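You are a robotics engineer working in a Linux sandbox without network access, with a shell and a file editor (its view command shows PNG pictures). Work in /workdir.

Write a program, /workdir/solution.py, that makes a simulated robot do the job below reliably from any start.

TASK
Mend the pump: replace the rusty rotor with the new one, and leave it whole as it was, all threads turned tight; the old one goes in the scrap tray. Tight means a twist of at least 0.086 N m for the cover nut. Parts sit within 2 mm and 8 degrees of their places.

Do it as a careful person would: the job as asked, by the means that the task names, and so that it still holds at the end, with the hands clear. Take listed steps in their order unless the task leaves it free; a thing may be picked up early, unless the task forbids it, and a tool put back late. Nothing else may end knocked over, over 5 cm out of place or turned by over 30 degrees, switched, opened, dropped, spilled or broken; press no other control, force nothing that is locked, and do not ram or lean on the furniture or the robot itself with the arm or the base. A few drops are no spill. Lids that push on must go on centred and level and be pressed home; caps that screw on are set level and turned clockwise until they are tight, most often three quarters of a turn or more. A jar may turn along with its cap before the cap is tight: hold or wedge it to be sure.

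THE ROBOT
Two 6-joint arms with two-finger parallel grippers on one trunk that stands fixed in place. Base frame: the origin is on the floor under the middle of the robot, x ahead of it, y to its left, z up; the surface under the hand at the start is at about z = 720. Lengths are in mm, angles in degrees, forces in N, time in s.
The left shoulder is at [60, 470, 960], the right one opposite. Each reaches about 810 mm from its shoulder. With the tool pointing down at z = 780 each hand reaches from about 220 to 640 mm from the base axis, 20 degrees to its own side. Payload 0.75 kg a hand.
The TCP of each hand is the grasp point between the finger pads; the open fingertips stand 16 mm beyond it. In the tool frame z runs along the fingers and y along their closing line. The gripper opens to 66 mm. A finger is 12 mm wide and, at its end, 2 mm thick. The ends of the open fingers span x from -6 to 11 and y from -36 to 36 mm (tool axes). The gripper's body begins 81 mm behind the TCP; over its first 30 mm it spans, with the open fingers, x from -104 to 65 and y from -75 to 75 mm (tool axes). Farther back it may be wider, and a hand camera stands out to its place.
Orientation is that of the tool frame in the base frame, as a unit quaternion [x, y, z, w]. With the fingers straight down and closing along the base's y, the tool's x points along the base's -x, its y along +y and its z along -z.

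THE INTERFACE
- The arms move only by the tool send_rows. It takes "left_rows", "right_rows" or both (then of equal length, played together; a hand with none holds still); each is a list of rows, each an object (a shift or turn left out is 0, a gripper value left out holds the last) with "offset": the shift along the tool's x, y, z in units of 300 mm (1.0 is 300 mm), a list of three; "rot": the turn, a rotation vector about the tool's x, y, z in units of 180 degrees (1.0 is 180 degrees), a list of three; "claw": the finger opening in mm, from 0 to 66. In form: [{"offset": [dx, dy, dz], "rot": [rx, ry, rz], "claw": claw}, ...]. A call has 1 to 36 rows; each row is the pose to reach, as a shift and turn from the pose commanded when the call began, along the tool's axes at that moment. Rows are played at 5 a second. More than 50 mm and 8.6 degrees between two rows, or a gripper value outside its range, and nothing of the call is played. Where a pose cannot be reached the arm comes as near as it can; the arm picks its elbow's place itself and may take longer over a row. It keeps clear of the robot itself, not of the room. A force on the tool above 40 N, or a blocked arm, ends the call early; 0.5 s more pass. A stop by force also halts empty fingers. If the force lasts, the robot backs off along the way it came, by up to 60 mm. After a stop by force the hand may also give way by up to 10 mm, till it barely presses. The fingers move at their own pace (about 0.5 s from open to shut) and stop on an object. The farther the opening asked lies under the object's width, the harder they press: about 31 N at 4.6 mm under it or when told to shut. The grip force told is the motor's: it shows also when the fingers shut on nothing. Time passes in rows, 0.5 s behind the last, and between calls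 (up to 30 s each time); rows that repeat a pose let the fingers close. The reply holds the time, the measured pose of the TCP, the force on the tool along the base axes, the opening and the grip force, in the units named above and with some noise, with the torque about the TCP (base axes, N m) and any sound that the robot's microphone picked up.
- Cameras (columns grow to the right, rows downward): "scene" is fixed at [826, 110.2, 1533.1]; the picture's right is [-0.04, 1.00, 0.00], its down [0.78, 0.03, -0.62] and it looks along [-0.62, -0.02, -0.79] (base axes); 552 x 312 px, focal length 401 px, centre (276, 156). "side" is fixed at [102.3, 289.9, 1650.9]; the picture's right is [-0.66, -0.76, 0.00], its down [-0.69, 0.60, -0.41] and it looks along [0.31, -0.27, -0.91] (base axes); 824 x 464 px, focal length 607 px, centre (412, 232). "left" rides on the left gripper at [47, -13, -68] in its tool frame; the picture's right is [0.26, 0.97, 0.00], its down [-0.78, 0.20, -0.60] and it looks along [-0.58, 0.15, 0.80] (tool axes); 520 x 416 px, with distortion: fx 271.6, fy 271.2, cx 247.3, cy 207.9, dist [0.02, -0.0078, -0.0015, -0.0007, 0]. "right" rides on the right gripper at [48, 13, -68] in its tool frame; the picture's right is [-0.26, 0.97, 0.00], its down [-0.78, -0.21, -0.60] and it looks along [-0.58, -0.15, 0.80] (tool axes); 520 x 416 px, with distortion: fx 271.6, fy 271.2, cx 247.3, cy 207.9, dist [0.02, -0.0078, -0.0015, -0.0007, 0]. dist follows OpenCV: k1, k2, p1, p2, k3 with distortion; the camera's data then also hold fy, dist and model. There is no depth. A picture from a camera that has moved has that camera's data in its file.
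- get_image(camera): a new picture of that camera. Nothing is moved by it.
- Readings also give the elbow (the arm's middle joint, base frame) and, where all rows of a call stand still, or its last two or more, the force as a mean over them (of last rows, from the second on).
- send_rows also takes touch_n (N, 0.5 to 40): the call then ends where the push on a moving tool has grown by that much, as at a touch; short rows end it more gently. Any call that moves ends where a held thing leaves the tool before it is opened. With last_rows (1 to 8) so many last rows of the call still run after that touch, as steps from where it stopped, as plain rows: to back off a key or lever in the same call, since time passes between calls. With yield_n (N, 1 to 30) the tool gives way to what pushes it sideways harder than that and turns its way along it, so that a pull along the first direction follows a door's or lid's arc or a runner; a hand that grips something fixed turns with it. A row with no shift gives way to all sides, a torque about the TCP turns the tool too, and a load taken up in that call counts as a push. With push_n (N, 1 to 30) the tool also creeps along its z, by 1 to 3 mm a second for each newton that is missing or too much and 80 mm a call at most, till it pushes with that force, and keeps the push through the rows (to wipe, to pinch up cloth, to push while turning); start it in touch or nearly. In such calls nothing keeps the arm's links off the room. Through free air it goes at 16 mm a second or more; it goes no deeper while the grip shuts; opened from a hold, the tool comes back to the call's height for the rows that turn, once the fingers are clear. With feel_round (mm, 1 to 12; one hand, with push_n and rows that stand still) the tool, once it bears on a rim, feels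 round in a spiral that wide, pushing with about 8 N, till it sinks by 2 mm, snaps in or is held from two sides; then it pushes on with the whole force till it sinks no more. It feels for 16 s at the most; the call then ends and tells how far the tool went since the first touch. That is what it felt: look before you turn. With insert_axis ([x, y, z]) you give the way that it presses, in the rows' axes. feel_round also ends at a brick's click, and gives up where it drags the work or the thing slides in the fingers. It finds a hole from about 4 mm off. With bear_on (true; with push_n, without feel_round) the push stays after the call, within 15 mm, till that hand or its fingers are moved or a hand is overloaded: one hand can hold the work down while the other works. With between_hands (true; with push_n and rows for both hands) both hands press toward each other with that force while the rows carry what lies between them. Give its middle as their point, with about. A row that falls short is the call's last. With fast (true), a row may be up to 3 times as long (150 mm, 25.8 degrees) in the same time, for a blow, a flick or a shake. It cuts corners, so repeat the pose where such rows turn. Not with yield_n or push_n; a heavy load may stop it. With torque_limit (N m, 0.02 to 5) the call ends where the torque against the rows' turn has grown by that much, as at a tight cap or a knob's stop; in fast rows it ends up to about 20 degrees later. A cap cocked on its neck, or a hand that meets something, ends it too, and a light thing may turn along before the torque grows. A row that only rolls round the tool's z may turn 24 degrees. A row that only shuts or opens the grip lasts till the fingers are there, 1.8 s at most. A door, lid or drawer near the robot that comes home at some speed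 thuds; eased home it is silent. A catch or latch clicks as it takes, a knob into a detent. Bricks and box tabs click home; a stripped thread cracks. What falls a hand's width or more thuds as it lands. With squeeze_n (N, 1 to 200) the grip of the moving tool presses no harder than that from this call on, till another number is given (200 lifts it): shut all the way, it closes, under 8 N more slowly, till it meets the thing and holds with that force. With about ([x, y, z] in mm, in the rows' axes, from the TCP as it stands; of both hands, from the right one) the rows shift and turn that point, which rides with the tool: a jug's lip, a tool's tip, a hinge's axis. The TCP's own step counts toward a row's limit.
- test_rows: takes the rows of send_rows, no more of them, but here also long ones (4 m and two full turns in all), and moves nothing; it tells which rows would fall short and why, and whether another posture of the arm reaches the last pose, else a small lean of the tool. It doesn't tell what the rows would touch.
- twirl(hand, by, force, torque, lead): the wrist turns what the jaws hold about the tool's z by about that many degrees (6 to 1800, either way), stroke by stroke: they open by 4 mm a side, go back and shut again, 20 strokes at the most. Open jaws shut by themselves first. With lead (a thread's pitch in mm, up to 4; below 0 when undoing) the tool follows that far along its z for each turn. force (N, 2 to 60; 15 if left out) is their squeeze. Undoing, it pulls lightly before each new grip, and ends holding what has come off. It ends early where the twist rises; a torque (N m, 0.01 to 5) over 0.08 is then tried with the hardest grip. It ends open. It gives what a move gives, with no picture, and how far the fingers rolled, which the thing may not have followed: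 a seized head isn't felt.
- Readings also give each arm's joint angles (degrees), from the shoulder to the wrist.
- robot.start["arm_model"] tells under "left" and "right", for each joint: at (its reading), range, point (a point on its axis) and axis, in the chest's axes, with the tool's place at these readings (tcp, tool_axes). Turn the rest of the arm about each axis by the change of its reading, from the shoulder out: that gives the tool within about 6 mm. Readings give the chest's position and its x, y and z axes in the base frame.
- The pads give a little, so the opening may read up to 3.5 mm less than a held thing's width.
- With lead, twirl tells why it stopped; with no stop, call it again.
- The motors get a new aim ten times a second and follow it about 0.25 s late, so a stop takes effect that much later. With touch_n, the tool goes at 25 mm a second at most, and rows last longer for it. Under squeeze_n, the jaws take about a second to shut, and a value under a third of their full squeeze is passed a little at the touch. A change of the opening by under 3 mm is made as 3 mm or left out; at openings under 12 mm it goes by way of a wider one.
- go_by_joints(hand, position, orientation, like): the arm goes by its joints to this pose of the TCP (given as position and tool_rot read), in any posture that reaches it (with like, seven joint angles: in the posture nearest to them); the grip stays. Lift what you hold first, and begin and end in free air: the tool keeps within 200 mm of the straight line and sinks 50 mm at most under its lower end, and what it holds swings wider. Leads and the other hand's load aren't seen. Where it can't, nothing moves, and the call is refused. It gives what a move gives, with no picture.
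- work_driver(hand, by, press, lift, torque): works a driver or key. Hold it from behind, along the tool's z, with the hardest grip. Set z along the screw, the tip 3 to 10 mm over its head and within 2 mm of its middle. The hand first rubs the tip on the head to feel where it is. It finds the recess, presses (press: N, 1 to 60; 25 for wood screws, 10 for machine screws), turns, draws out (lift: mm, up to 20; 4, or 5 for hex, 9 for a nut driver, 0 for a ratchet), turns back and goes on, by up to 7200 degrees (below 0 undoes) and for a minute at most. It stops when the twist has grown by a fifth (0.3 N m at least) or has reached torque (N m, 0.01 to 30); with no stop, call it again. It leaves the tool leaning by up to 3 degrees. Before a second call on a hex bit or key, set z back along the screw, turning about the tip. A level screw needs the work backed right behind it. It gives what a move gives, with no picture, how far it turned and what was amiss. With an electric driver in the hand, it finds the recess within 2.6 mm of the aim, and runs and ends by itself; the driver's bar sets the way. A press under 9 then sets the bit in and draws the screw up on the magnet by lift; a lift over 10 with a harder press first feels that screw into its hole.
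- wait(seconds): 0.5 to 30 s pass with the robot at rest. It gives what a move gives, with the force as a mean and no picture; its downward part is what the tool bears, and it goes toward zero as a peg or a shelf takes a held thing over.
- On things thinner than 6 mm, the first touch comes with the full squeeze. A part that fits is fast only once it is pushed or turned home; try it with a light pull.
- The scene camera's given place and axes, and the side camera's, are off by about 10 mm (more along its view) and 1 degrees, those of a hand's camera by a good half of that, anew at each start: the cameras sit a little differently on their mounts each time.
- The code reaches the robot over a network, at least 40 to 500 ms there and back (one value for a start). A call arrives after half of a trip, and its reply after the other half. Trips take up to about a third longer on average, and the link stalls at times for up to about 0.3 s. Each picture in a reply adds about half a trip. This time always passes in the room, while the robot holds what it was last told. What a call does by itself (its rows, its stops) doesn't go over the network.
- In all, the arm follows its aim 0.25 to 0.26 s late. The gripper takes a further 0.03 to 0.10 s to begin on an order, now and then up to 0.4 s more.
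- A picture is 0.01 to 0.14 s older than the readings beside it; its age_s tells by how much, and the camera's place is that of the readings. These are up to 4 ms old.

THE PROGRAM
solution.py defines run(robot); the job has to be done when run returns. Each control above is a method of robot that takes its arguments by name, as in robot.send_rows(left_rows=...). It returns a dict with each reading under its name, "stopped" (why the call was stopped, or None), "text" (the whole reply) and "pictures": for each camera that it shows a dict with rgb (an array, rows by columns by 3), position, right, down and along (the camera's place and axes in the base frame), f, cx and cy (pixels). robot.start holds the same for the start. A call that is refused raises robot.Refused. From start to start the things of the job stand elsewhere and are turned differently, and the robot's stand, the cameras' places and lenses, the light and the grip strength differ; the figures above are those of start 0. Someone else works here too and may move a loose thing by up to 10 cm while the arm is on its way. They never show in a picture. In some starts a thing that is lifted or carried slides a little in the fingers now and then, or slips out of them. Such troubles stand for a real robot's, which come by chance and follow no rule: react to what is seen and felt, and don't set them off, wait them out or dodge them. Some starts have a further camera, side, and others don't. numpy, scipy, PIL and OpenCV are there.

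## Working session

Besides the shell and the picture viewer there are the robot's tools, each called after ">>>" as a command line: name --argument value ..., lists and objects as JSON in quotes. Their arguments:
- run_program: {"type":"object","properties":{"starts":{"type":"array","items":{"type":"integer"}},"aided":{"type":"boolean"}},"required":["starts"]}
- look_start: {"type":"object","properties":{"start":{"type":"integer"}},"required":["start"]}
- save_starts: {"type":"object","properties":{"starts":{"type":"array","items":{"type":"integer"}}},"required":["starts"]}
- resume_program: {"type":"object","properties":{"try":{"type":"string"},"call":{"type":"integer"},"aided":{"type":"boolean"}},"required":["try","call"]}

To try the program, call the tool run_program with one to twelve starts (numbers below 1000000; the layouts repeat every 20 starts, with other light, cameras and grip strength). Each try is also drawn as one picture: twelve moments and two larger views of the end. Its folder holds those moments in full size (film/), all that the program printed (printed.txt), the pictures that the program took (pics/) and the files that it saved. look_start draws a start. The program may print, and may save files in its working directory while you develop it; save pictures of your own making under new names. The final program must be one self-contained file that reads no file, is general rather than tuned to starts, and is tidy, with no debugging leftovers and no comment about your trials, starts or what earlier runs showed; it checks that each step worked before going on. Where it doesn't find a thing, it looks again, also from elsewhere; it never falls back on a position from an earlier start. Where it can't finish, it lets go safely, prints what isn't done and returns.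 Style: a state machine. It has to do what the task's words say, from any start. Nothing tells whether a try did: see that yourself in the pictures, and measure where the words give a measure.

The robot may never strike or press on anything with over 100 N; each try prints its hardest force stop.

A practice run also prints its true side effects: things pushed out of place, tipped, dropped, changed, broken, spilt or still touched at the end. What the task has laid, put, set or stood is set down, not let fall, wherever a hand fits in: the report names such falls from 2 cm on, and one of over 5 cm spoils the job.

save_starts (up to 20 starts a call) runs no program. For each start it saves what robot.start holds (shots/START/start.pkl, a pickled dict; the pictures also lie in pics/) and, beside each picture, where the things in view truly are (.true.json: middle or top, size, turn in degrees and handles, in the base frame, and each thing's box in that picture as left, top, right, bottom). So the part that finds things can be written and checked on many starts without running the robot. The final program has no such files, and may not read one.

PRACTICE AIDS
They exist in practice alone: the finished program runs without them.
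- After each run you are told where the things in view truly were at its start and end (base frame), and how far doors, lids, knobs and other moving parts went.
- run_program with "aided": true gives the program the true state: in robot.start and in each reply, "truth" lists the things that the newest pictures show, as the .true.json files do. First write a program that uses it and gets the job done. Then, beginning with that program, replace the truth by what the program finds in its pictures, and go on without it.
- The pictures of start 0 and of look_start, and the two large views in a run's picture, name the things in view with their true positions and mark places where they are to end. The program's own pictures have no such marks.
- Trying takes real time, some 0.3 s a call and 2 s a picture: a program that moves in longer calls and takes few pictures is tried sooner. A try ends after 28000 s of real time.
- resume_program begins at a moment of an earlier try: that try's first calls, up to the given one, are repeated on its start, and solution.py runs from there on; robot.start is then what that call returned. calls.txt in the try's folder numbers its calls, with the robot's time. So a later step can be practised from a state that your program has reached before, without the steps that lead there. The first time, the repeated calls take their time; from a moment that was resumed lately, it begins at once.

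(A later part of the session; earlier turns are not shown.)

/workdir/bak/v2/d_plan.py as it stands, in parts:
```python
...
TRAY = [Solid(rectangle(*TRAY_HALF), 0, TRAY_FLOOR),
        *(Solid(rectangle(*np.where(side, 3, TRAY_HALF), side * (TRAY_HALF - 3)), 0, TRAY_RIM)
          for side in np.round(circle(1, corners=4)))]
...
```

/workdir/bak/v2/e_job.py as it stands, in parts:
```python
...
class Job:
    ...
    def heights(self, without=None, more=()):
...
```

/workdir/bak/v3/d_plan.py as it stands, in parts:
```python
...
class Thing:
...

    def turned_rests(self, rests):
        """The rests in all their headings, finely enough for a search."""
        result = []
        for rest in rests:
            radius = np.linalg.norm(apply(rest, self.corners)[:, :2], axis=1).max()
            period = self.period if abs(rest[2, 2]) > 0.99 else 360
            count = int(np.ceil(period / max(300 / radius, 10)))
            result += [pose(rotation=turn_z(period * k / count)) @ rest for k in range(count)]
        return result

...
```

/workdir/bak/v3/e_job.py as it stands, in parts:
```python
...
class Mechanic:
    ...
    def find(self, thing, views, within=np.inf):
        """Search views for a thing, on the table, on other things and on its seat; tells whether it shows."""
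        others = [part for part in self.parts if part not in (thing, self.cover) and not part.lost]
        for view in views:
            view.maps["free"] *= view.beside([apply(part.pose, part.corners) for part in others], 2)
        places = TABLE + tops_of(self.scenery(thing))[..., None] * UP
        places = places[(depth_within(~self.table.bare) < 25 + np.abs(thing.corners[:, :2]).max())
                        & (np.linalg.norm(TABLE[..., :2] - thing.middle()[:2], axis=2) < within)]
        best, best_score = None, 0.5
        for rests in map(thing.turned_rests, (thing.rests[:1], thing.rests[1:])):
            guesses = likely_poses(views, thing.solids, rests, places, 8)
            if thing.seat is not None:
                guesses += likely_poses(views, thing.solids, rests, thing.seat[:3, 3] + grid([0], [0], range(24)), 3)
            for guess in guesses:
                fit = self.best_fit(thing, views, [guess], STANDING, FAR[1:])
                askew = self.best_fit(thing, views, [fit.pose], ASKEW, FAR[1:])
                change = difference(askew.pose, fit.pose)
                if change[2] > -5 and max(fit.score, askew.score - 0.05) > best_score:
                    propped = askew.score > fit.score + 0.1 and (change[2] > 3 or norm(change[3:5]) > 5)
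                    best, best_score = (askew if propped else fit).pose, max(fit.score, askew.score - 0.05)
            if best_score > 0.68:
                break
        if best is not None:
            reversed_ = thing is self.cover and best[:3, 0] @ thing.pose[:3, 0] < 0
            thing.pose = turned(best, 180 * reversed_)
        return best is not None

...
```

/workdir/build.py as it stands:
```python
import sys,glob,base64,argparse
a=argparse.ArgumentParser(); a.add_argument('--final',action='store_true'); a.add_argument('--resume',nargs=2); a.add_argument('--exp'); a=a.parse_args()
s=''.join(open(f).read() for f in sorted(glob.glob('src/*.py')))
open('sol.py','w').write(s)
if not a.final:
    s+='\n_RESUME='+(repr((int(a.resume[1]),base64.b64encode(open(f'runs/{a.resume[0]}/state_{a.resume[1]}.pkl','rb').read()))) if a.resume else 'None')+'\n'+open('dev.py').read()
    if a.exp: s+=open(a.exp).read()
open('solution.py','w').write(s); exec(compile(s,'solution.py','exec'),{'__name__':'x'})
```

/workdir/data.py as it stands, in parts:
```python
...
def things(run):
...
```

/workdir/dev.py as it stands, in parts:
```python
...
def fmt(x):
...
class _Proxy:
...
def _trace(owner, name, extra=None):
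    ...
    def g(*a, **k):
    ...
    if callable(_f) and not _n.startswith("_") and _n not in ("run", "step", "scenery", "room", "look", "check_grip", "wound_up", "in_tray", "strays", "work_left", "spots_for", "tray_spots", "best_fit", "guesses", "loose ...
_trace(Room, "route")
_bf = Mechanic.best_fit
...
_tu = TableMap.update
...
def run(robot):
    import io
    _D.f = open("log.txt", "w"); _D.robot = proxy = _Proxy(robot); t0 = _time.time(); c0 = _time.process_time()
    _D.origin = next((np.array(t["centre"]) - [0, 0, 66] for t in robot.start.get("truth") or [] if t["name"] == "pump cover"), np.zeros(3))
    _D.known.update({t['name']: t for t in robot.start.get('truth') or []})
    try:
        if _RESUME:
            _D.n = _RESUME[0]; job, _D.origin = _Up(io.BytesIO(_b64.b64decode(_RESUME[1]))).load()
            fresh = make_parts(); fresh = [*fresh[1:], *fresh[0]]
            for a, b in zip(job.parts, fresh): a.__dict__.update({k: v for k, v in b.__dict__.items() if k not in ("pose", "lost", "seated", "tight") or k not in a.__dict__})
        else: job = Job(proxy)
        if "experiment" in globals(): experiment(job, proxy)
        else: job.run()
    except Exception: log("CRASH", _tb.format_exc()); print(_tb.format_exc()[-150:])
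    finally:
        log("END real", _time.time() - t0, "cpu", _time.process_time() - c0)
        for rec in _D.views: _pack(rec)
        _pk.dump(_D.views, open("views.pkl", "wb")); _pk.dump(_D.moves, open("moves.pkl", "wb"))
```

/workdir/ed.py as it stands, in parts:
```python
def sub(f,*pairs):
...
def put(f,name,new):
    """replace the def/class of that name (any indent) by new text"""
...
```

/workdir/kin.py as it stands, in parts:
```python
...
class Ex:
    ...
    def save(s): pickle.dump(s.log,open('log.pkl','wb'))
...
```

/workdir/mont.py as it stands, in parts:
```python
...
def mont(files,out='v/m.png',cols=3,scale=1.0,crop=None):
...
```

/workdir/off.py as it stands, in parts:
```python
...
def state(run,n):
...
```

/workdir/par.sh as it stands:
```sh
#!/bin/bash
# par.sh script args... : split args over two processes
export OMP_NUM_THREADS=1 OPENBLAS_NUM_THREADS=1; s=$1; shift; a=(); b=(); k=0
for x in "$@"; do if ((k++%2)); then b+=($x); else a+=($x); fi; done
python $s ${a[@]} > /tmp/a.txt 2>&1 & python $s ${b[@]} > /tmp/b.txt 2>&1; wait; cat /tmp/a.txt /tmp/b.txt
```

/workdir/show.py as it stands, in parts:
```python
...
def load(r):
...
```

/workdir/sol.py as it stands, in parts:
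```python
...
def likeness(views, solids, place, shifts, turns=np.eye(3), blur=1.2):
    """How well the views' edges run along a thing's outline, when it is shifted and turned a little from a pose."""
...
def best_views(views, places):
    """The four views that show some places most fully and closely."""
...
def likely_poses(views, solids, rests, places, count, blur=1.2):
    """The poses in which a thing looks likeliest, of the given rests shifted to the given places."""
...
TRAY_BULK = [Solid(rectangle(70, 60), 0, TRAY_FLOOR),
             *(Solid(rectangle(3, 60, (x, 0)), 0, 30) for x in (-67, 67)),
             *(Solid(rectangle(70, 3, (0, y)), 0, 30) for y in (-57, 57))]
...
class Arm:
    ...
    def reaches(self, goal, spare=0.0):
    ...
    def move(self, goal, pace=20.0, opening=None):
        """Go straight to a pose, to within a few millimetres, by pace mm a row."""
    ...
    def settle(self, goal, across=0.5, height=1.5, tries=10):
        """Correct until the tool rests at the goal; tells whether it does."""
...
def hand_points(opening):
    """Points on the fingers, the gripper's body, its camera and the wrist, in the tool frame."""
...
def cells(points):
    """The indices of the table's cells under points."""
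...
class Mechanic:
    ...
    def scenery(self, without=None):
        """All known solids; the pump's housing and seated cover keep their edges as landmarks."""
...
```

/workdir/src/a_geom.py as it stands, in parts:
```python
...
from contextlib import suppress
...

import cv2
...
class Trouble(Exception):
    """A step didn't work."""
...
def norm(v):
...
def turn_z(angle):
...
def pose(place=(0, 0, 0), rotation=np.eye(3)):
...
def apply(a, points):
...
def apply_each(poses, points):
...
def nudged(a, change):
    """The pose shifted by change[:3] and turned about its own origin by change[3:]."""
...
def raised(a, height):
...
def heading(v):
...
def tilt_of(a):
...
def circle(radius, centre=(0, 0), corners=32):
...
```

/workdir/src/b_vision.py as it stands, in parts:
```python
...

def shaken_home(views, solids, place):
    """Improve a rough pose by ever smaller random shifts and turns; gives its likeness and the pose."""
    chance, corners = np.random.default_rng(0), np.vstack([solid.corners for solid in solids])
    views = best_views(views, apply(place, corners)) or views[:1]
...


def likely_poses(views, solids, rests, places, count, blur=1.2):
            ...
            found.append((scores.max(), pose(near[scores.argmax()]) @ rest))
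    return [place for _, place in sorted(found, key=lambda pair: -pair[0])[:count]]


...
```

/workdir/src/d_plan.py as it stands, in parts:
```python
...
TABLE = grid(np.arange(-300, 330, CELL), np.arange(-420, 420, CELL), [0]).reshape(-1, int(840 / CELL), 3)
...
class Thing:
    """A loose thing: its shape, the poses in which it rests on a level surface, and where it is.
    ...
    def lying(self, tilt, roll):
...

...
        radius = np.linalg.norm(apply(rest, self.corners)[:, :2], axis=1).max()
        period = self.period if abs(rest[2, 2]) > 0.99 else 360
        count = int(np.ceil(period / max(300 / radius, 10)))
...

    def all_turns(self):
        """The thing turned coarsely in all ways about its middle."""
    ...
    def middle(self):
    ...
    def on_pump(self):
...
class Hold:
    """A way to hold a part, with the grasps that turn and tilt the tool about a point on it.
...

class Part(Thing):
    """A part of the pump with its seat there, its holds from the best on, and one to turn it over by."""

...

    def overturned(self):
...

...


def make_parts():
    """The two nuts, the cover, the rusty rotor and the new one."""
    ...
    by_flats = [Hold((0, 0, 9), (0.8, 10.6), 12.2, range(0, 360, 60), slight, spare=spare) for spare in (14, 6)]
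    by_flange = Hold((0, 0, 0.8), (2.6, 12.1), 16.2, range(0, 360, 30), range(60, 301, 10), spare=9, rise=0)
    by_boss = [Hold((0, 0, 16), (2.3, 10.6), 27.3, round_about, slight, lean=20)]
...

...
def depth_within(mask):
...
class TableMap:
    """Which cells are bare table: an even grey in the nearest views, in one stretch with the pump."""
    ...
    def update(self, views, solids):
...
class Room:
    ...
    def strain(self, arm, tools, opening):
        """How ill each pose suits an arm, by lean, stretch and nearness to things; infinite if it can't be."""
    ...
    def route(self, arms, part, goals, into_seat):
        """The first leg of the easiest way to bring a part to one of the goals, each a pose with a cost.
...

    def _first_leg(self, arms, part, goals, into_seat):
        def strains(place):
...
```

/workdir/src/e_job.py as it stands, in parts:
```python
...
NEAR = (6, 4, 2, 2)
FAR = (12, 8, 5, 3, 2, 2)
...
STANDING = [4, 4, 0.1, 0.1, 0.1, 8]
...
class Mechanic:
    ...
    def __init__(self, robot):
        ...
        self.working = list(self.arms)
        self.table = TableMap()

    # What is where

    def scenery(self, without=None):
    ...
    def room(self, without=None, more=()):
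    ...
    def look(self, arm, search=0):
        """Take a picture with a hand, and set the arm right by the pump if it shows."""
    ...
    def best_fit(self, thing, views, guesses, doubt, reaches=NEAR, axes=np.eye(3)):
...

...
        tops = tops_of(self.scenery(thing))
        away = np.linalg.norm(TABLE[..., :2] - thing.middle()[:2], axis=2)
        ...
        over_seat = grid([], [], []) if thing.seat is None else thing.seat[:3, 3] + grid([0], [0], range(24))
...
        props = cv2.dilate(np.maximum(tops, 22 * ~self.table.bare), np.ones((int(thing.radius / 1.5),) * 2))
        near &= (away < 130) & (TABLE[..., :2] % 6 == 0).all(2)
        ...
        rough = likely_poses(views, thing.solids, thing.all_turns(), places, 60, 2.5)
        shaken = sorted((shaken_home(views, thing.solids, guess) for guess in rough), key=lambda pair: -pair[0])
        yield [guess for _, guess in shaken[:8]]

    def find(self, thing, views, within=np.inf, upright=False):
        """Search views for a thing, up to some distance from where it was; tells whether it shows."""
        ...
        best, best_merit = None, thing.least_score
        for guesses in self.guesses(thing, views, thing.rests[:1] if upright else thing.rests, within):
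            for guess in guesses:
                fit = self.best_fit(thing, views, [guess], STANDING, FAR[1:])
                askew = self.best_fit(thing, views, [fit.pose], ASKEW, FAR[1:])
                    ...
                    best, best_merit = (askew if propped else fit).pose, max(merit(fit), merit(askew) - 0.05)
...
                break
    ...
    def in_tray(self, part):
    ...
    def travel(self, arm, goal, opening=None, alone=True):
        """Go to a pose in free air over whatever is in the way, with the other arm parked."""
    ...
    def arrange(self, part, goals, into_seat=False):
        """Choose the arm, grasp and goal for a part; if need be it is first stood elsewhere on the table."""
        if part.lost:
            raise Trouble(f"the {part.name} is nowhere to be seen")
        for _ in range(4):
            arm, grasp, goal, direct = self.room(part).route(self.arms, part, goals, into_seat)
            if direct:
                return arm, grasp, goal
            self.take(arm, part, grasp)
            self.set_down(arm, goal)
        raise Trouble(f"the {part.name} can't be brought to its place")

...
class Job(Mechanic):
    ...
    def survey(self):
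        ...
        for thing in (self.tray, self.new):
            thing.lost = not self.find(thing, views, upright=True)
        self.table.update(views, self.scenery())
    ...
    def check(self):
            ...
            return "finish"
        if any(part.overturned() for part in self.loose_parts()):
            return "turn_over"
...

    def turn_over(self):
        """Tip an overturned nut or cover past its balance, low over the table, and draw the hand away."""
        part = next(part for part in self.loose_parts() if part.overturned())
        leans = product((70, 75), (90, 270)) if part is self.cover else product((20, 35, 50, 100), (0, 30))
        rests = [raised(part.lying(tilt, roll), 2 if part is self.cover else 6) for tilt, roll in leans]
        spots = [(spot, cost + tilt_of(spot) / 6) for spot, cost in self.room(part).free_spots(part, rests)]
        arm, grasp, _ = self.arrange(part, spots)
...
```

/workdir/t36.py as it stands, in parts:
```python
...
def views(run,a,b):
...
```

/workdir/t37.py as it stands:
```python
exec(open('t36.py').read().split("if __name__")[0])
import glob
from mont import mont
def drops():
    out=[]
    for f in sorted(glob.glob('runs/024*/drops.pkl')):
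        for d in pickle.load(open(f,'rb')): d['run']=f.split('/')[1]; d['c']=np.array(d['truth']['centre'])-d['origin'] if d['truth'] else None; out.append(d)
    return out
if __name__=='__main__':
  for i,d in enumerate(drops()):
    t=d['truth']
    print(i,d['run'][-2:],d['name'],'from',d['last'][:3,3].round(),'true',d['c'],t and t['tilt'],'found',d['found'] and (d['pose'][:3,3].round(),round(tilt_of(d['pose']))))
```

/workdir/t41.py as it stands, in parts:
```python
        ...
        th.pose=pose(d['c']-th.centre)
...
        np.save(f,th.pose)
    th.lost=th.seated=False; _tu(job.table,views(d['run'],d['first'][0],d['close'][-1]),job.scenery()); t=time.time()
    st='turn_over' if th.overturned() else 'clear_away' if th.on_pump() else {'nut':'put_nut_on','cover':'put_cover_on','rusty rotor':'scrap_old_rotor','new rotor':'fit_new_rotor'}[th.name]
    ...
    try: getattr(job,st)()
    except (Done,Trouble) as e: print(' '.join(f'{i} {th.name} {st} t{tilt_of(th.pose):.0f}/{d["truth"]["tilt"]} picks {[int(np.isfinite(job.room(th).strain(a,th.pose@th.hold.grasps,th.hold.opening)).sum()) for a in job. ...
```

```bash
cd /workdir; python - <<'E'
from ed import *
f='src/e_job.py'
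sub(f,('''        """Yield ever wider choices of poses for a thing: as it was, standing, fallen over, propped up anyhow."""
        yield [thing.pose]
''','''        """Yield likely poses of a thing: first in one of these rests on some surface, then propped up anyhow."""
'''),('def guesses(self, thing, views, within):','def guesses(self, thing, views, rests, within):'),
('''        for rests in map(thing.turned_rests, (thing.rests[:1], thing.rests[1:])):
            yield (likely_poses(views, thing.solids, rests, places, 12)
                   + likely_poses(views, thing.solids, rests, over_seat, 3))
''','''        yield sum((likely_poses(views, thing.solids, thing.headings(rest), places, 10) for rest in rests),
                  [thing.pose] + likely_poses(views, thing.solids, thing.headings(pose()), over_seat, 3))
'''),
('within=np.inf, rounds=4):','within=np.inf, upright=False):'),
('in islice(self.guesses(thing, views, within), rounds):','in self.guesses(thing, views, thing.rests[:1] if upright else thing.rests, within):'),
('if best_merit > thing.least_score + 0.1:','if upright or best_merit > thing.least_score + 0.1:'),('rounds=2','upright=True'))
put('src/d_plan.py','turned_rests','''
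    def headings(self, rest):
        """A rest turned all round, finely enough for a search."""
        radius = np.linalg.norm(apply(rest, self.corners)[:, :2], axis=1).max()
        period = self.period if abs(rest[2, 2]) > 0.99 else 360
        count = int(np.ceil(period / max(300 / radius, 10)))
        return [pose(rotation=turn_z(period * k / count)) @ rest for k in range(count)]
''')
sub('src/a_geom.py',('import islice, product','import product'))
sub('t41.py',("; assert job.find(th,views(d['run'],d['first'][0],d['close'][-1]),25); np.save(f,th.pose)","\n        if not job.find(th,views(d['run'],d['close'][0],d['close'][-1]),25): print(i,'not found'); continue\n        np.save(f,th.pose)"),
("{time.time()-t:.0f}s {e}'","t{tilt_of(th.pose):.0f}/{d[\"truth\"][\"tilt\"]} picks {[int(np.isfinite(job.room(th).strain(a,th.pose@th.hold.grasps,th.hold.opening)).sum()) for a in job.arms]} {e}'"))
E
python build.py; rm /tmp/pose*.npy; ./par.sh t41.py 2 8 15 45 21 43 48 49 4 16 23 47 | sed -E 's/\.[0-9]?( |\]|>)/\1/g'
```

```text
2 cover turn_over t180/180 picks [0, 0] no hand can move the cover from where it is
15 cover turn_over t180/180 picks [0, 1] left open 39 pt [21 0 0] pick <-100 -19 33 yaw 117 lean -16 35 v> -> <-146 69 61 yaw -135 lean 41 41 v> tilt 70 True q [ 34 51 97 73 81 -147]
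21 nut turn_over t102/101 picks [0, 0] no hand can move the nut from where it is
48 nut turn_over t93/93 picks [0, 0] no hand can move the nut from where it is
4 rusty rotor scrap_old_rotor t57/57 picks [0, 67] left open 19 pt [ 0 0 53] pick <-22 215 45 yaw -38 lean 34 -23 v> -> <21 174 22 yaw 0 lean -1 -0 v> tilt 101 True q [ 37 33 109 -5 36 35]
23 rusty rotor scrap_old_rotor t101/101 picks [0, 0] no hand can move the rusty rotor from where it is
8 cover turn_over t180/180 picks [1, 0] right open 39 pt [21 0 0] pick <-61 -101 33 yaw -24 lean 36 -15 v> -> <-18 -208 63 yaw -90 lean 0 65 v> tilt 75 True q [ 62 60 70 -25 109 160]
45 cover turn_over t180/180 picks [0, 0] no hand can move the cover from where it is
43 nut turn_over t92/93 picks [2, 0] right open 25 pt [0 0 0] pick <105 -63 20 yaw 57 lean -9 -3 v> -> <-93 -8 22 yaw 90 lean -0 -50 v> tilt 50 True q [ 56 44 107 123 30 -146]
49 nut turn_over t102/101 picks [0, 0] no hand can move the nut from where it is
16 rusty rotor clear_away t81/82 picks [15, 7] right open 19 pt [ 0 0 53] pick <1 -46 66 yaw -78 lean -3 -61 v> -> <-4 -124 65 yaw 45 lean -14 -14 v> tilt 0 True q [45 35 97 2 29 1]
47 not found
```

```bash
cd /workdir && cat > t42.py <<'E'
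exec(open('t37.py').read().split("if __name__=='__main__':\n  for i,d")[0])
D=drops(); ims=[]
for i in map(int,sys.argv[1:]):
    d=D[i]; job=state(d['run'],d['close'][-1]); th=job.things[d['k']]; th.pose=np.load(f'/tmp/pose{i}.npy')
    th.lost=th.seated=False; _tu(job.table,views(d['run'],d['first'][0],d['close'][-1]),job.scenery()); room=job.room(th)
    h=th.rim_hold or th.holds[1]; T=th.pose@h.grasps; ok=(T[:,2,2]<-.3)&(job.arms[0].reaches(T,6)|job.arms[1].reaches(T,6)); T=T[ok]; H=hand_points(h.opening); P=apply_each(T,H); c=P[...,2]-room.heights[cells(P)]
    print(i,fmt(th.pose),len(T))
    for k in np.argsort(-c.min(1))[:3]: j=c[k].argmin(); print('  ',fmt(T[k]),c[k,j].round(1),H[j].round(),P[k,j].round())
    im=np.dstack([np.minimum(room.heights*3+50*(room.heights>0),255)]*3).astype(np.uint8); im[cells(apply(th.pose,th.corners))]=(0,255,0); ims.append(cv2.resize(im[30:170,70:210][::-1,::-1],None,fx=1.8,fy=1.8,interpolation=0))
mont(ims,cols=6)
E
python t42.py 21 43 48 49 23 2
```

```text
21 <7.3 -150.9 8.6 yaw 38 lean 17.8 -68.3 v> 74
   <13.5 -152.8 18.7 yaw -82 lean 29.9 -0.6 v> -2.0 [-2. 14. 16.] [  18. -152.   -2.]
   <12.7 -147.7 19.2 yaw 98 lean 29.9 -0.6 v> -2.1 [  8. -14.  16.] [  18. -153.   -2.]
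   <13.5 -154.9 17.9 yaw -87 lean 31.0 -10.4 v> -2.6 [-2. 14. 16.] [  18. -152.   -3.]
43 <105.7 -65.9 7.8 yaw 130 lean -34.4 -55.6 v> 62
   <105.5 -63.8 20.0 yaw 57 lean -9.7 -3.4 v> 2.1 [ 8. 14. 16.] [ 92. -61.   2.]
   <104.3 -65.6 20.0 yaw 58 lean -15.1 -11.7 v> 1.3 [ 8. 14. 16.] [ 93. -61.   1.]
   <100.1 -72.7 15.6 yaw -119 lean -24.7 -27.7 v> 0.6 [ -2. -14.  16.] [ 94. -59.   1.]
48 <10.6 89.5 8.5 yaw 145 lean 54.8 -35.0 v> 63
   <1.1 89.7 17.2 yaw 134 lean -35.8 -9.5 v> -4.9 [ 72.  30. -58.] [ 0. 10. 73.]
   <3.0 87.6 18.5 yaw -52 lean -43.6 -2.6 v> -5.9 [11. 21. -0.] [  7. 110.  24.]
   <0.1 91.2 16.0 yaw 128 lean -43.6 -2.6 v> -8.4 [ -45.   45. -200.] [-184.   80.  117.]
49 <-6.6 -92.2 8.6 yaw -44 lean -61.7 -25.3 v> 94
   <-3.7 -102.1 15.0 yaw 0 lean -1.8 -58.1 v> -28.6 [  9. -18.   8.] [ -12. -105.   -5.]
   <-8.9 -102.1 14.6 yaw -180 lean -1.8 -58.1 v> -28.6 [-5. 18.  8.] [ -13. -105.   -5.]
   <-5.9 -102.3 15.0 yaw -8 lean -11.8 -56.8 v> -29.3 [  9. -18.   8.] [ -13. -104.   -5.]
23 <61.6 100.2 18.4 yaw 111 lean 75.3 9.6 v> 120
   <20.5 90.3 20.8 yaw -165 lean 11.6 -12.2 v> -5.7 [ 11. -18.  -0.] [ 27. 110.  24.]
   <24.9 91.5 20.1 yaw 15 lean 11.6 -12.2 v> -5.9 [-8. 18. -0.] [ 28. 111.  24.]
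   <13.2 91.9 18.2 yaw -170 lean -30.5 -5.0 v> -7.2 [-12. -23. -12.] [ -7. 112.  23.]
2 <-126.2 4.6 23.9 yaw 159 lean -0.0 -0.0 v> 2
   <-103.9 3.9 33.1 yaw 69 lean 13.4 36.9 v> -0.9 [-36. -80. -56.] [-7. 35. 53.]
   <-109.3 -9.9 33.1 yaw -111 lean -13.4 -36.9 v> -83.7 [-104.  -24.  -98.] [-183. -134.   41.]
```

View /workdir/v/m.png

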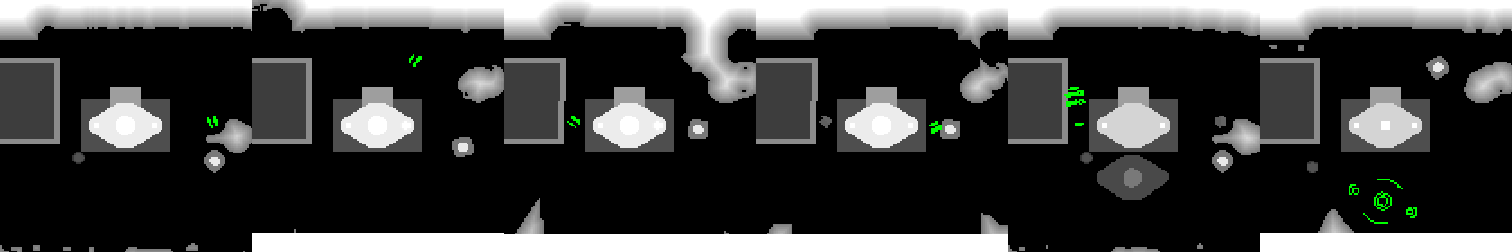

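```bash
cd /workdir && python - <<'E'
from ed import *
f='src/d_plan.py'
sub(f,('16.2, range(0, 360, 30), range(60, 301, 10), spare=9','16.2, range(0, 360, 10), range(60, 301, 10), spare=8'),
('''class Part(Thing):''','''POKES = Hold((0, 0, 8), (2.8, 10.6), 0, range(0, 360, 15), range(-30, 31, 15)).grasps


class Part(Thing):'''),
('''    def _first_leg(''','''    def push(self, arms, part):
        """The easiest push with shut fingers that gives a part more room: the arm, and the tool's first and last pose."""
        corners = apply(part.pose, part.corners)
        foot = np.r_[part.middle()[:2], corners[:, 2].min()]
        gaps = depth_within(self.heights < foot[2] + 3)
        best, least = None, np.inf
        for way in np.c_[circle(1, corners=24), np.zeros(24)]:
            ahead = [gaps[cells(corners + step * way)].min() for step in range(15, 51, 7)]
            tools = pose(foot + way * (((corners - foot) @ way).min() - 9)) @ POKES
            for arm in arms if min(ahead) > 0 else ():
                costs = np.mean([self.strain(arm, pose(step * way) @ tools, 0) for step in range(0, 61, 10)], 0)
                if costs.min() + 100 / ahead[-1] < least:
                    tool, least = tools[costs.argmin()], costs.min() + 100 / ahead[-1]
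                    best = arm, tool, pose(60 * way) @ tool
        if best is None:
            raise Trouble(f"no hand can move the {part.name} from where it is")
        return best

    def _first_leg('''))
f='src/e_job.py'
sub(f,('''        self.table = TableMap()

    # What''','''        self.table = TableMap()
        self.hemmed_in = None

    # What'''),
('''        if part.lost:
            raise Trouble(f"the {part.name} is nowhere to be seen")
        for _ in range(4):
            arm, grasp, goal, direct = self.room(part).route(self.arms, part, goals, into_seat)
''','''        for _ in range(4):
            try:
                arm, grasp, goal, direct = self.room(part).route(self.arms, part, goals, into_seat)
            except Trouble:
                self.hemmed_in = None if part.on_pump() or self.in_tray(part) else part
                raise
'''),
('''        if any(part.overturned() for''','''        if self.hemmed_in:
            return "push_clear"
        if any(part.overturned() for'''),
('''    def turn_over(self):''','''    def push_clear(self):
        """Push a part that no hand can grasp where it lies out into the open."""
        part, self.hemmed_in = self.hemmed_in, None
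        arm, first, last = self.room(part).push(self.arms, part)
        self.travel(arm, raised(first, 65), 0)
        self.look(arm)
        arm.move(first, 3)
        arm.settle(first, 1.5)
        part.lost = True
        arm.move(last, 2)
        arm.move(raised(last, 65), 5)
        return "check"

    def turn_over(self):'''))
sub('dev.py',('_trace(Room, "route")','_trace(Room, "route"); _trace(Room, "push")'),("            fresh = make_parts();","            job.__dict__.setdefault('hemmed_in', None); job.tray.__dict__.update({k: v for k, v in Thing('scrap tray', TRAY, 180, bulk=TRAY_BULK).__dict__.items() if k not in ('pose', 'lost')})\n            fresh = make_parts();"))
s=open('t41.py').read()+'''    try: t=time.time(); a,p,q=job.room(th).push(job.arms,th); print('    push',a.name,fmt(p),(q-p)[:2,3].round(),round(time.time()-t))
    except Trouble: print('    no push')
'''
open('t41.py','w').write(s)
E
python build.py; ./par.sh t41.py 2 45 21 43 48 49 23 25 | sed -E 's/\.[0-9]?( |\]|>)/\1/g'; ./par.sh t39.py 47 33 41 31
```

```text
2 cover turn_over t180/180 picks [0, 0] no hand can move the cover from where it is
    push left <-141 61 19 yaw -180 lean 15 -0 v> [ 16 -58] 0
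21 nut turn_over t102/101 picks [0, 0] no hand can move the nut from where it is
    push right <-11 -134 18 yaw 120 lean -0 -0 v> [ 52 -30] 0
48 nut turn_over t93/93 picks [0, 0] no hand can move the nut from where it is
    push left <24 95 18 yaw 90 lean -0 -0 v> [-60   0] 0
23 rusty rotor scrap_old_rotor t101/101 picks [0, 0] no hand can move the rusty rotor from where it is
    no push
45 cover turn_over t180/180 picks [0, 0] no hand can move the cover from where it is
    push left <-165 9 20 yaw -180 lean 30 -0 v> [42 42] 0
43 nut turn_over t92/93 picks [7, 0] right open 24 pt [0 0 0] pick <105 -63 20 yaw 57 lean -9 -3 v> -> <-93 -8 22 yaw 90 lean -0 -50 v> tilt 50 True q [ 56 44 107 123 30 -146]
    push right <108 -79 19 yaw 60 lean -7 -13 v> [ 0 60] 0
49 nut turn_over t102/101 picks [0, 0] no hand can move the nut from where it is
    no push
25 nut turn_over t180/180 picks [0, 111] no hand can move the nut from where it is
    push left <190 63 18 yaw 90 lean -0 -0 v> [-58 -16] 0
47 new rotor true [ -71. -206. 13.] 101 | NO st1 39s | ok st1 34s err 261 [ 182. -146. 31.] tilt 0 122/221
41 new rotor true [-104. -30. 13.] 101 | ok st0 16s err 1 tilt 101 375/539 | ok st0 5s err 1 tilt 101 431/694
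33 new rotor true [ 86. -22. 13.] 101 | ok st0 15s err 1 tilt 101 351/461 | ok st1 12s err 1 tilt 101 393/641
31 rusty rotor true [125. 61. 13.] 101 | ok st1 34s err 1 tilt 101 114/153 | ok st0 5s err 1 tilt 101 468/601
```

```bash
cd /workdir && python - <<'E'
from ed import *
sub('src/e_job.py',('''        leans = product((70, 75), (90, 270)) if part is self.cover else product((20, 35, 50, 100), (0, 30))
        rests = [raised(part.lying(tilt, roll), 2 if part is self.cover else 6) for tilt, roll in leans]
''','''        if part is self.cover:
            rests = [part.lying(tilt, roll) for tilt in (70, 75) for roll in (90, 270)]
        else:
            rolls = round(heading(part.pose[2, :2] * [-1, 1]), -1) + np.array([0, 60, 120])
            rests = [raised(part.lying(tilt, roll), 6) for tilt in (20, 35, 50, 100) for roll in rolls]
'''))
sub('src/a_geom.py',('from itertools import product\n',''))
sub('src/d_plan.py',('gaps[cells(corners + step * way)]','gaps[cells(foot + 0.7 * (corners - foot) + step * way)]'))
E
python build.py; ./par.sh t41.py 43 49 23 25 | sed -E 's/\.[0-9]?( |\]|>)/\1/g'; cat > t43.py <<'E'
exec(open('t37.py').read().split("if __name__=='__main__':\n  for i,d")[0])
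D=drops()
for i in map(int,sys.argv[1:]):
    d=D[i]; job=state(d['run'],d['close'][-1]); th=job.things[d['k']]; th.pose=d['last']
    for ns in (d['first'],d['close']):
        V=views(d['run'],ns[0],ns[-1]); near = (depth_within(~job.table.bare) < 25 + th.radius / 2)
        G=likely_poses(V,th.solids,th.headings(th.rests[1]),TABLE[near],3000); C=np.array([apply(g,th.centre) for g in G])
        sc=lambda g: round(float(likeness(best_views(V,g[None,:3,3]),th.solids,g,np.zeros((1,3)))[0]),2)
        r=np.where(np.linalg.norm(C-d['c'],axis=1)<5)[0][:3]; print(i,r,[sc(G[k]) for k in r],[(C[k,:2].round().astype(int).tolist(),sc(G[k])) for k in range(0,12,2)])
E
./par.sh t43.py 47 31
```

```text
43 nut turn_over t92/93 picks [7, 0] right open 24 pt [0 0 0] pick <107 -65 20 yaw 55 lean -1 -9 v> -> <-93 -8 22 yaw 90 lean -0 -50 v> tilt 50 True q [ 56 44 107 123 30 -146]
    push right <108 -79 19 yaw 60 lean -7 -13 v> [ 0 60] 0
23 rusty rotor scrap_old_rotor t101/101 picks [0, 0] no hand can move the rusty rotor from where it is
    push left <72 92 18 yaw -90 lean -0 -0 v> [-60   0] 0
49 nut turn_over t102/101 picks [0, 0] no hand can move the nut from where it is
    no push
25 nut turn_over t180/180 picks [0, 111] left open 24 pt [0 0 0] pick <165 58 19 yaw 167 lean -29 6 v> -> <29 -124 24 yaw -13 lean -50 -5 v> tilt 100 True q [ 69 60 68 -63 57 103]
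    push left <190 63 18 yaw 90 lean -0 -0 v> [-58 -16] 0
47 [8] [0.14] [([-120, 18], 0.12), ([90, 204], 0.0), ([108, 240], 0.0), ([177, -186], 0.0), ([-72, -204], 0.14), ([177, 39], 0.11)]
47 [  2  30 117] [0.19, 0.16, 0.13] [([198, -279], 0.19), ([-75, -207], 0.19), ([144, -3], 0.0), ([90, 120], 0.0), ([-36, -45], 0.14), ([-36, -45], 0.13)]
31 [ 1  3 25] [0.05, 0.11, 0.02] [([135, 42], 0.11), ([126, 54], 0.03), ([138, 48], 0.08), ([102, 60], 0.04), ([102, 60], 0.04), ([99, 51], 0.05)]
31 [0 1 6] [0.3, 0.16, 0.14] [([126, 60], 0.3), ([102, 57], 0.13), ([147, 63], 0.12), ([126, 57], 0.14), ([126, 48], 0.13), ([114, 54], 0.08)]
```

```bash
cd /workdir; python - <<'E'
from ed import *
put('src/b_vision.py','shaken_home','''
def shaken_home(views, solids, places, freedom, count):
    """The likeliest of some rough poses, each improved by ever smaller random shifts and turns."""
    chance, corners = np.random.default_rng(0), np.vstack([solid.corners for solid in solids])
    found = []
    for place in places:
        showing = best_views(views, apply(place, corners))
        for blur in (2.5, 2.5, 1.8, 1.8, 1.2, 1.2) if all(freedom) else (1.2, 1.2):
            changes = chance.normal(size=(400, 6)) * np.linspace(0, blur - 0.3, 400)[:, None] * freedom
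            turns = Rotation.from_rotvec(changes[:, 3:], degrees=True).as_matrix()
            changes[:, :3] += (np.eye(3) - turns) @ place[:3, :3] @ corners.mean(0)
            scores = likeness(showing, solids, place, changes[:, :3], turns, blur)
            place = nudged(place, changes[scores.argmax()])
        found.append((scores.max(), place))
    return likeliest(found, count)
''')
sub('src/b_vision.py',('''    return [place for _, place in sorted(found, key=lambda pair: -pair[0])[:count]]''','''    return likeliest(found, count)'''),
('def shaken_home(','''def likeliest(scored, count):
    return [place for _, place in sorted(scored, key=lambda pair: -pair[0])[:count]]


def shaken_home('''))
sub('src/e_job.py',('''        yield sum((likely_poses(views, thing.solids, thing.headings(rest), places, 10) for rest in rests),
                  [thing.pose] + likely_poses(views, thing.solids, thing.headings(pose()), over_seat, 3))
''','''        resting = [thing.pose] + likely_poses(views, thing.solids, thing.headings(pose()), over_seat, 3)
        for rest in rests:
            rough = likely_poses(views, thing.solids, thing.headings(rest), places, 30)
            resting += shaken_home(views, thing.solids, rough, [2, 2, 0, 0, 0, 7], 10)
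        yield resting
'''),('''        shaken = sorted((shaken_home(views, thing.solids, guess) for guess in rough), key=lambda pair: -pair[0])
        yield [guess for _, guess in shaken[:8]]
''','''        yield shaken_home(views, thing.solids, rough, [2, 2, 2, 7, 7, 7], 10)
'''),('fit = self.best_fit(thing, views, [guess], STANDING, FAR[1:])','fit = self.best_fit(thing, views, [guess], STANDING, NEAR[1:])'))
E
python build.py; nohup ./par.sh t39.py 47 31 2 8 15 26 45 21 25 43 48 49 24 4 9 16 27 23 33 38 40 41 46 5 0 3 7 13 22 37 > /tmp/all.txt 2>&1; sed -E 's/true \[[^]]*\]//' /tmp/all.txt
```

```text
47 new rotor  101 | ok st1 47s err 2 tilt 101 127/186 | ok st1 15s err 1 tilt 101 422/731
2 cover  180 | ok st0 17s err 0 tilt 180 484/540 | ok st0 8s err 1 tilt 180 617/663
15 cover  180 | ok st0 18s err 0 tilt 180 423/478 | ok st0 8s err 0 tilt 180 596/650
45 cover  180 | ok st0 15s err 1 tilt 180 446/472 | ok st0 7s err 0 tilt 180 611/693
25 nut  180 | ok st0 16s err 1 tilt 180 265/348 | ok st0 9s err 1 tilt 180 206/221
48 nut  93 | ok st1 29s err 1 tilt 93 236/420 | ok st1 13s err 1 tilt 94 362/571
24 nut  0 | ok st1 29s err 1 tilt 0 112/189 | ok st0 9s err 1 tilt 0 193/331
9 rusty rotor  32 | ok st1 44s err 0 tilt 32 445/631 | ok st0 6s err 0 tilt 32 401/557
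27 rusty rotor  71 | ok st1 44s err 0 tilt 72 473/656 | ok st0 6s err 0 tilt 72 402/557
33 new rotor  101 | ok st0 17s err 1 tilt 101 347/462 | ok st0 5s err 1 tilt 101 384/628
40 cover  13 | ok st0 13s err 1 tilt 13 351/370 | ok st0 6s err 1 tilt 13 650/690
46 rusty rotor  0 | ok st1 41s err 28 [ 7. 35. 57.] tilt 176 304/521 | ok st1 12s err 2 tilt 1 359/583
0 nut  0 | ok st1 24s err 1 tilt 0 177/314 | ok st0 9s err 1 tilt 0 514/807
7 nut  0 | ok st0 15s err 1 tilt 0 413/635 | ok st0 6s err 0 tilt 0 452/750
22 cover  0 | ok st0 16s err 0 tilt 0 607/643 | ok st0 7s err 1 tilt 0 762/801
31 rusty rotor  101 | ok st1 41s err 1 tilt 101 116/153 | ok st0 6s err 1 tilt 101 466/601
8 cover  180 | ok st0 16s err 1 tilt 180 254/295 | ok st0 8s err 0 tilt 180 584/661
26 cover  180 | ok st0 17s err 1 tilt 180 301/337 | ok st0 8s err 1 tilt 180 531/631
21 nut  101 | ok st1 26s err 2 tilt 93 382/662 | ok st1 14s err 1 tilt 102 424/779
43 nut  93 | ok st0 15s err 1 tilt 93 268/396 | ok st0 8s err 1 tilt 92 414/603
49 nut  101 | ok st1 27s err 1 tilt 102 252/468 | ok st1 13s err 1 tilt 102 330/604
4 rusty rotor  57 | ok st1 36s err 2 tilt 59 209/270 | ok st1 13s err 1 tilt 57 369/596
16 rusty rotor  82 | ok st1 48s err 1 tilt 83 471/644 | ok st0 6s err 1 tilt 83 429/602
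23 rusty rotor  101 | ok st0 16s err 1 tilt 101 347/448 | ok st0 5s err 1 tilt 101 543/660
38 nut  0 | ok st0 14s err 1 tilt 0 152/219 | ok st1 15s err 1 tilt 0 417/733
41 new rotor  101 | ok st0 17s err 1 tilt 101 377/539 | ok st0 5s err 1 tilt 101 429/694
5 new rotor  0 | ok st0 15s err 1 tilt 0 204/296 | ok st0 5s err 0 tilt 0 446/712
3 nut  0 | ok st0 15s err 1 tilt 0 411/594 | ok st0 9s err 1 tilt 0 536/772
13 nut  0 | ok st0 15s err 1 tilt 0 155/216 | ok st0 8s err 1 tilt 0 536/869
37 rusty rotor  101 | ok st0 16s err 1 tilt 101 393/500 | ok st0 4s err 1 tilt 101 495/614
```

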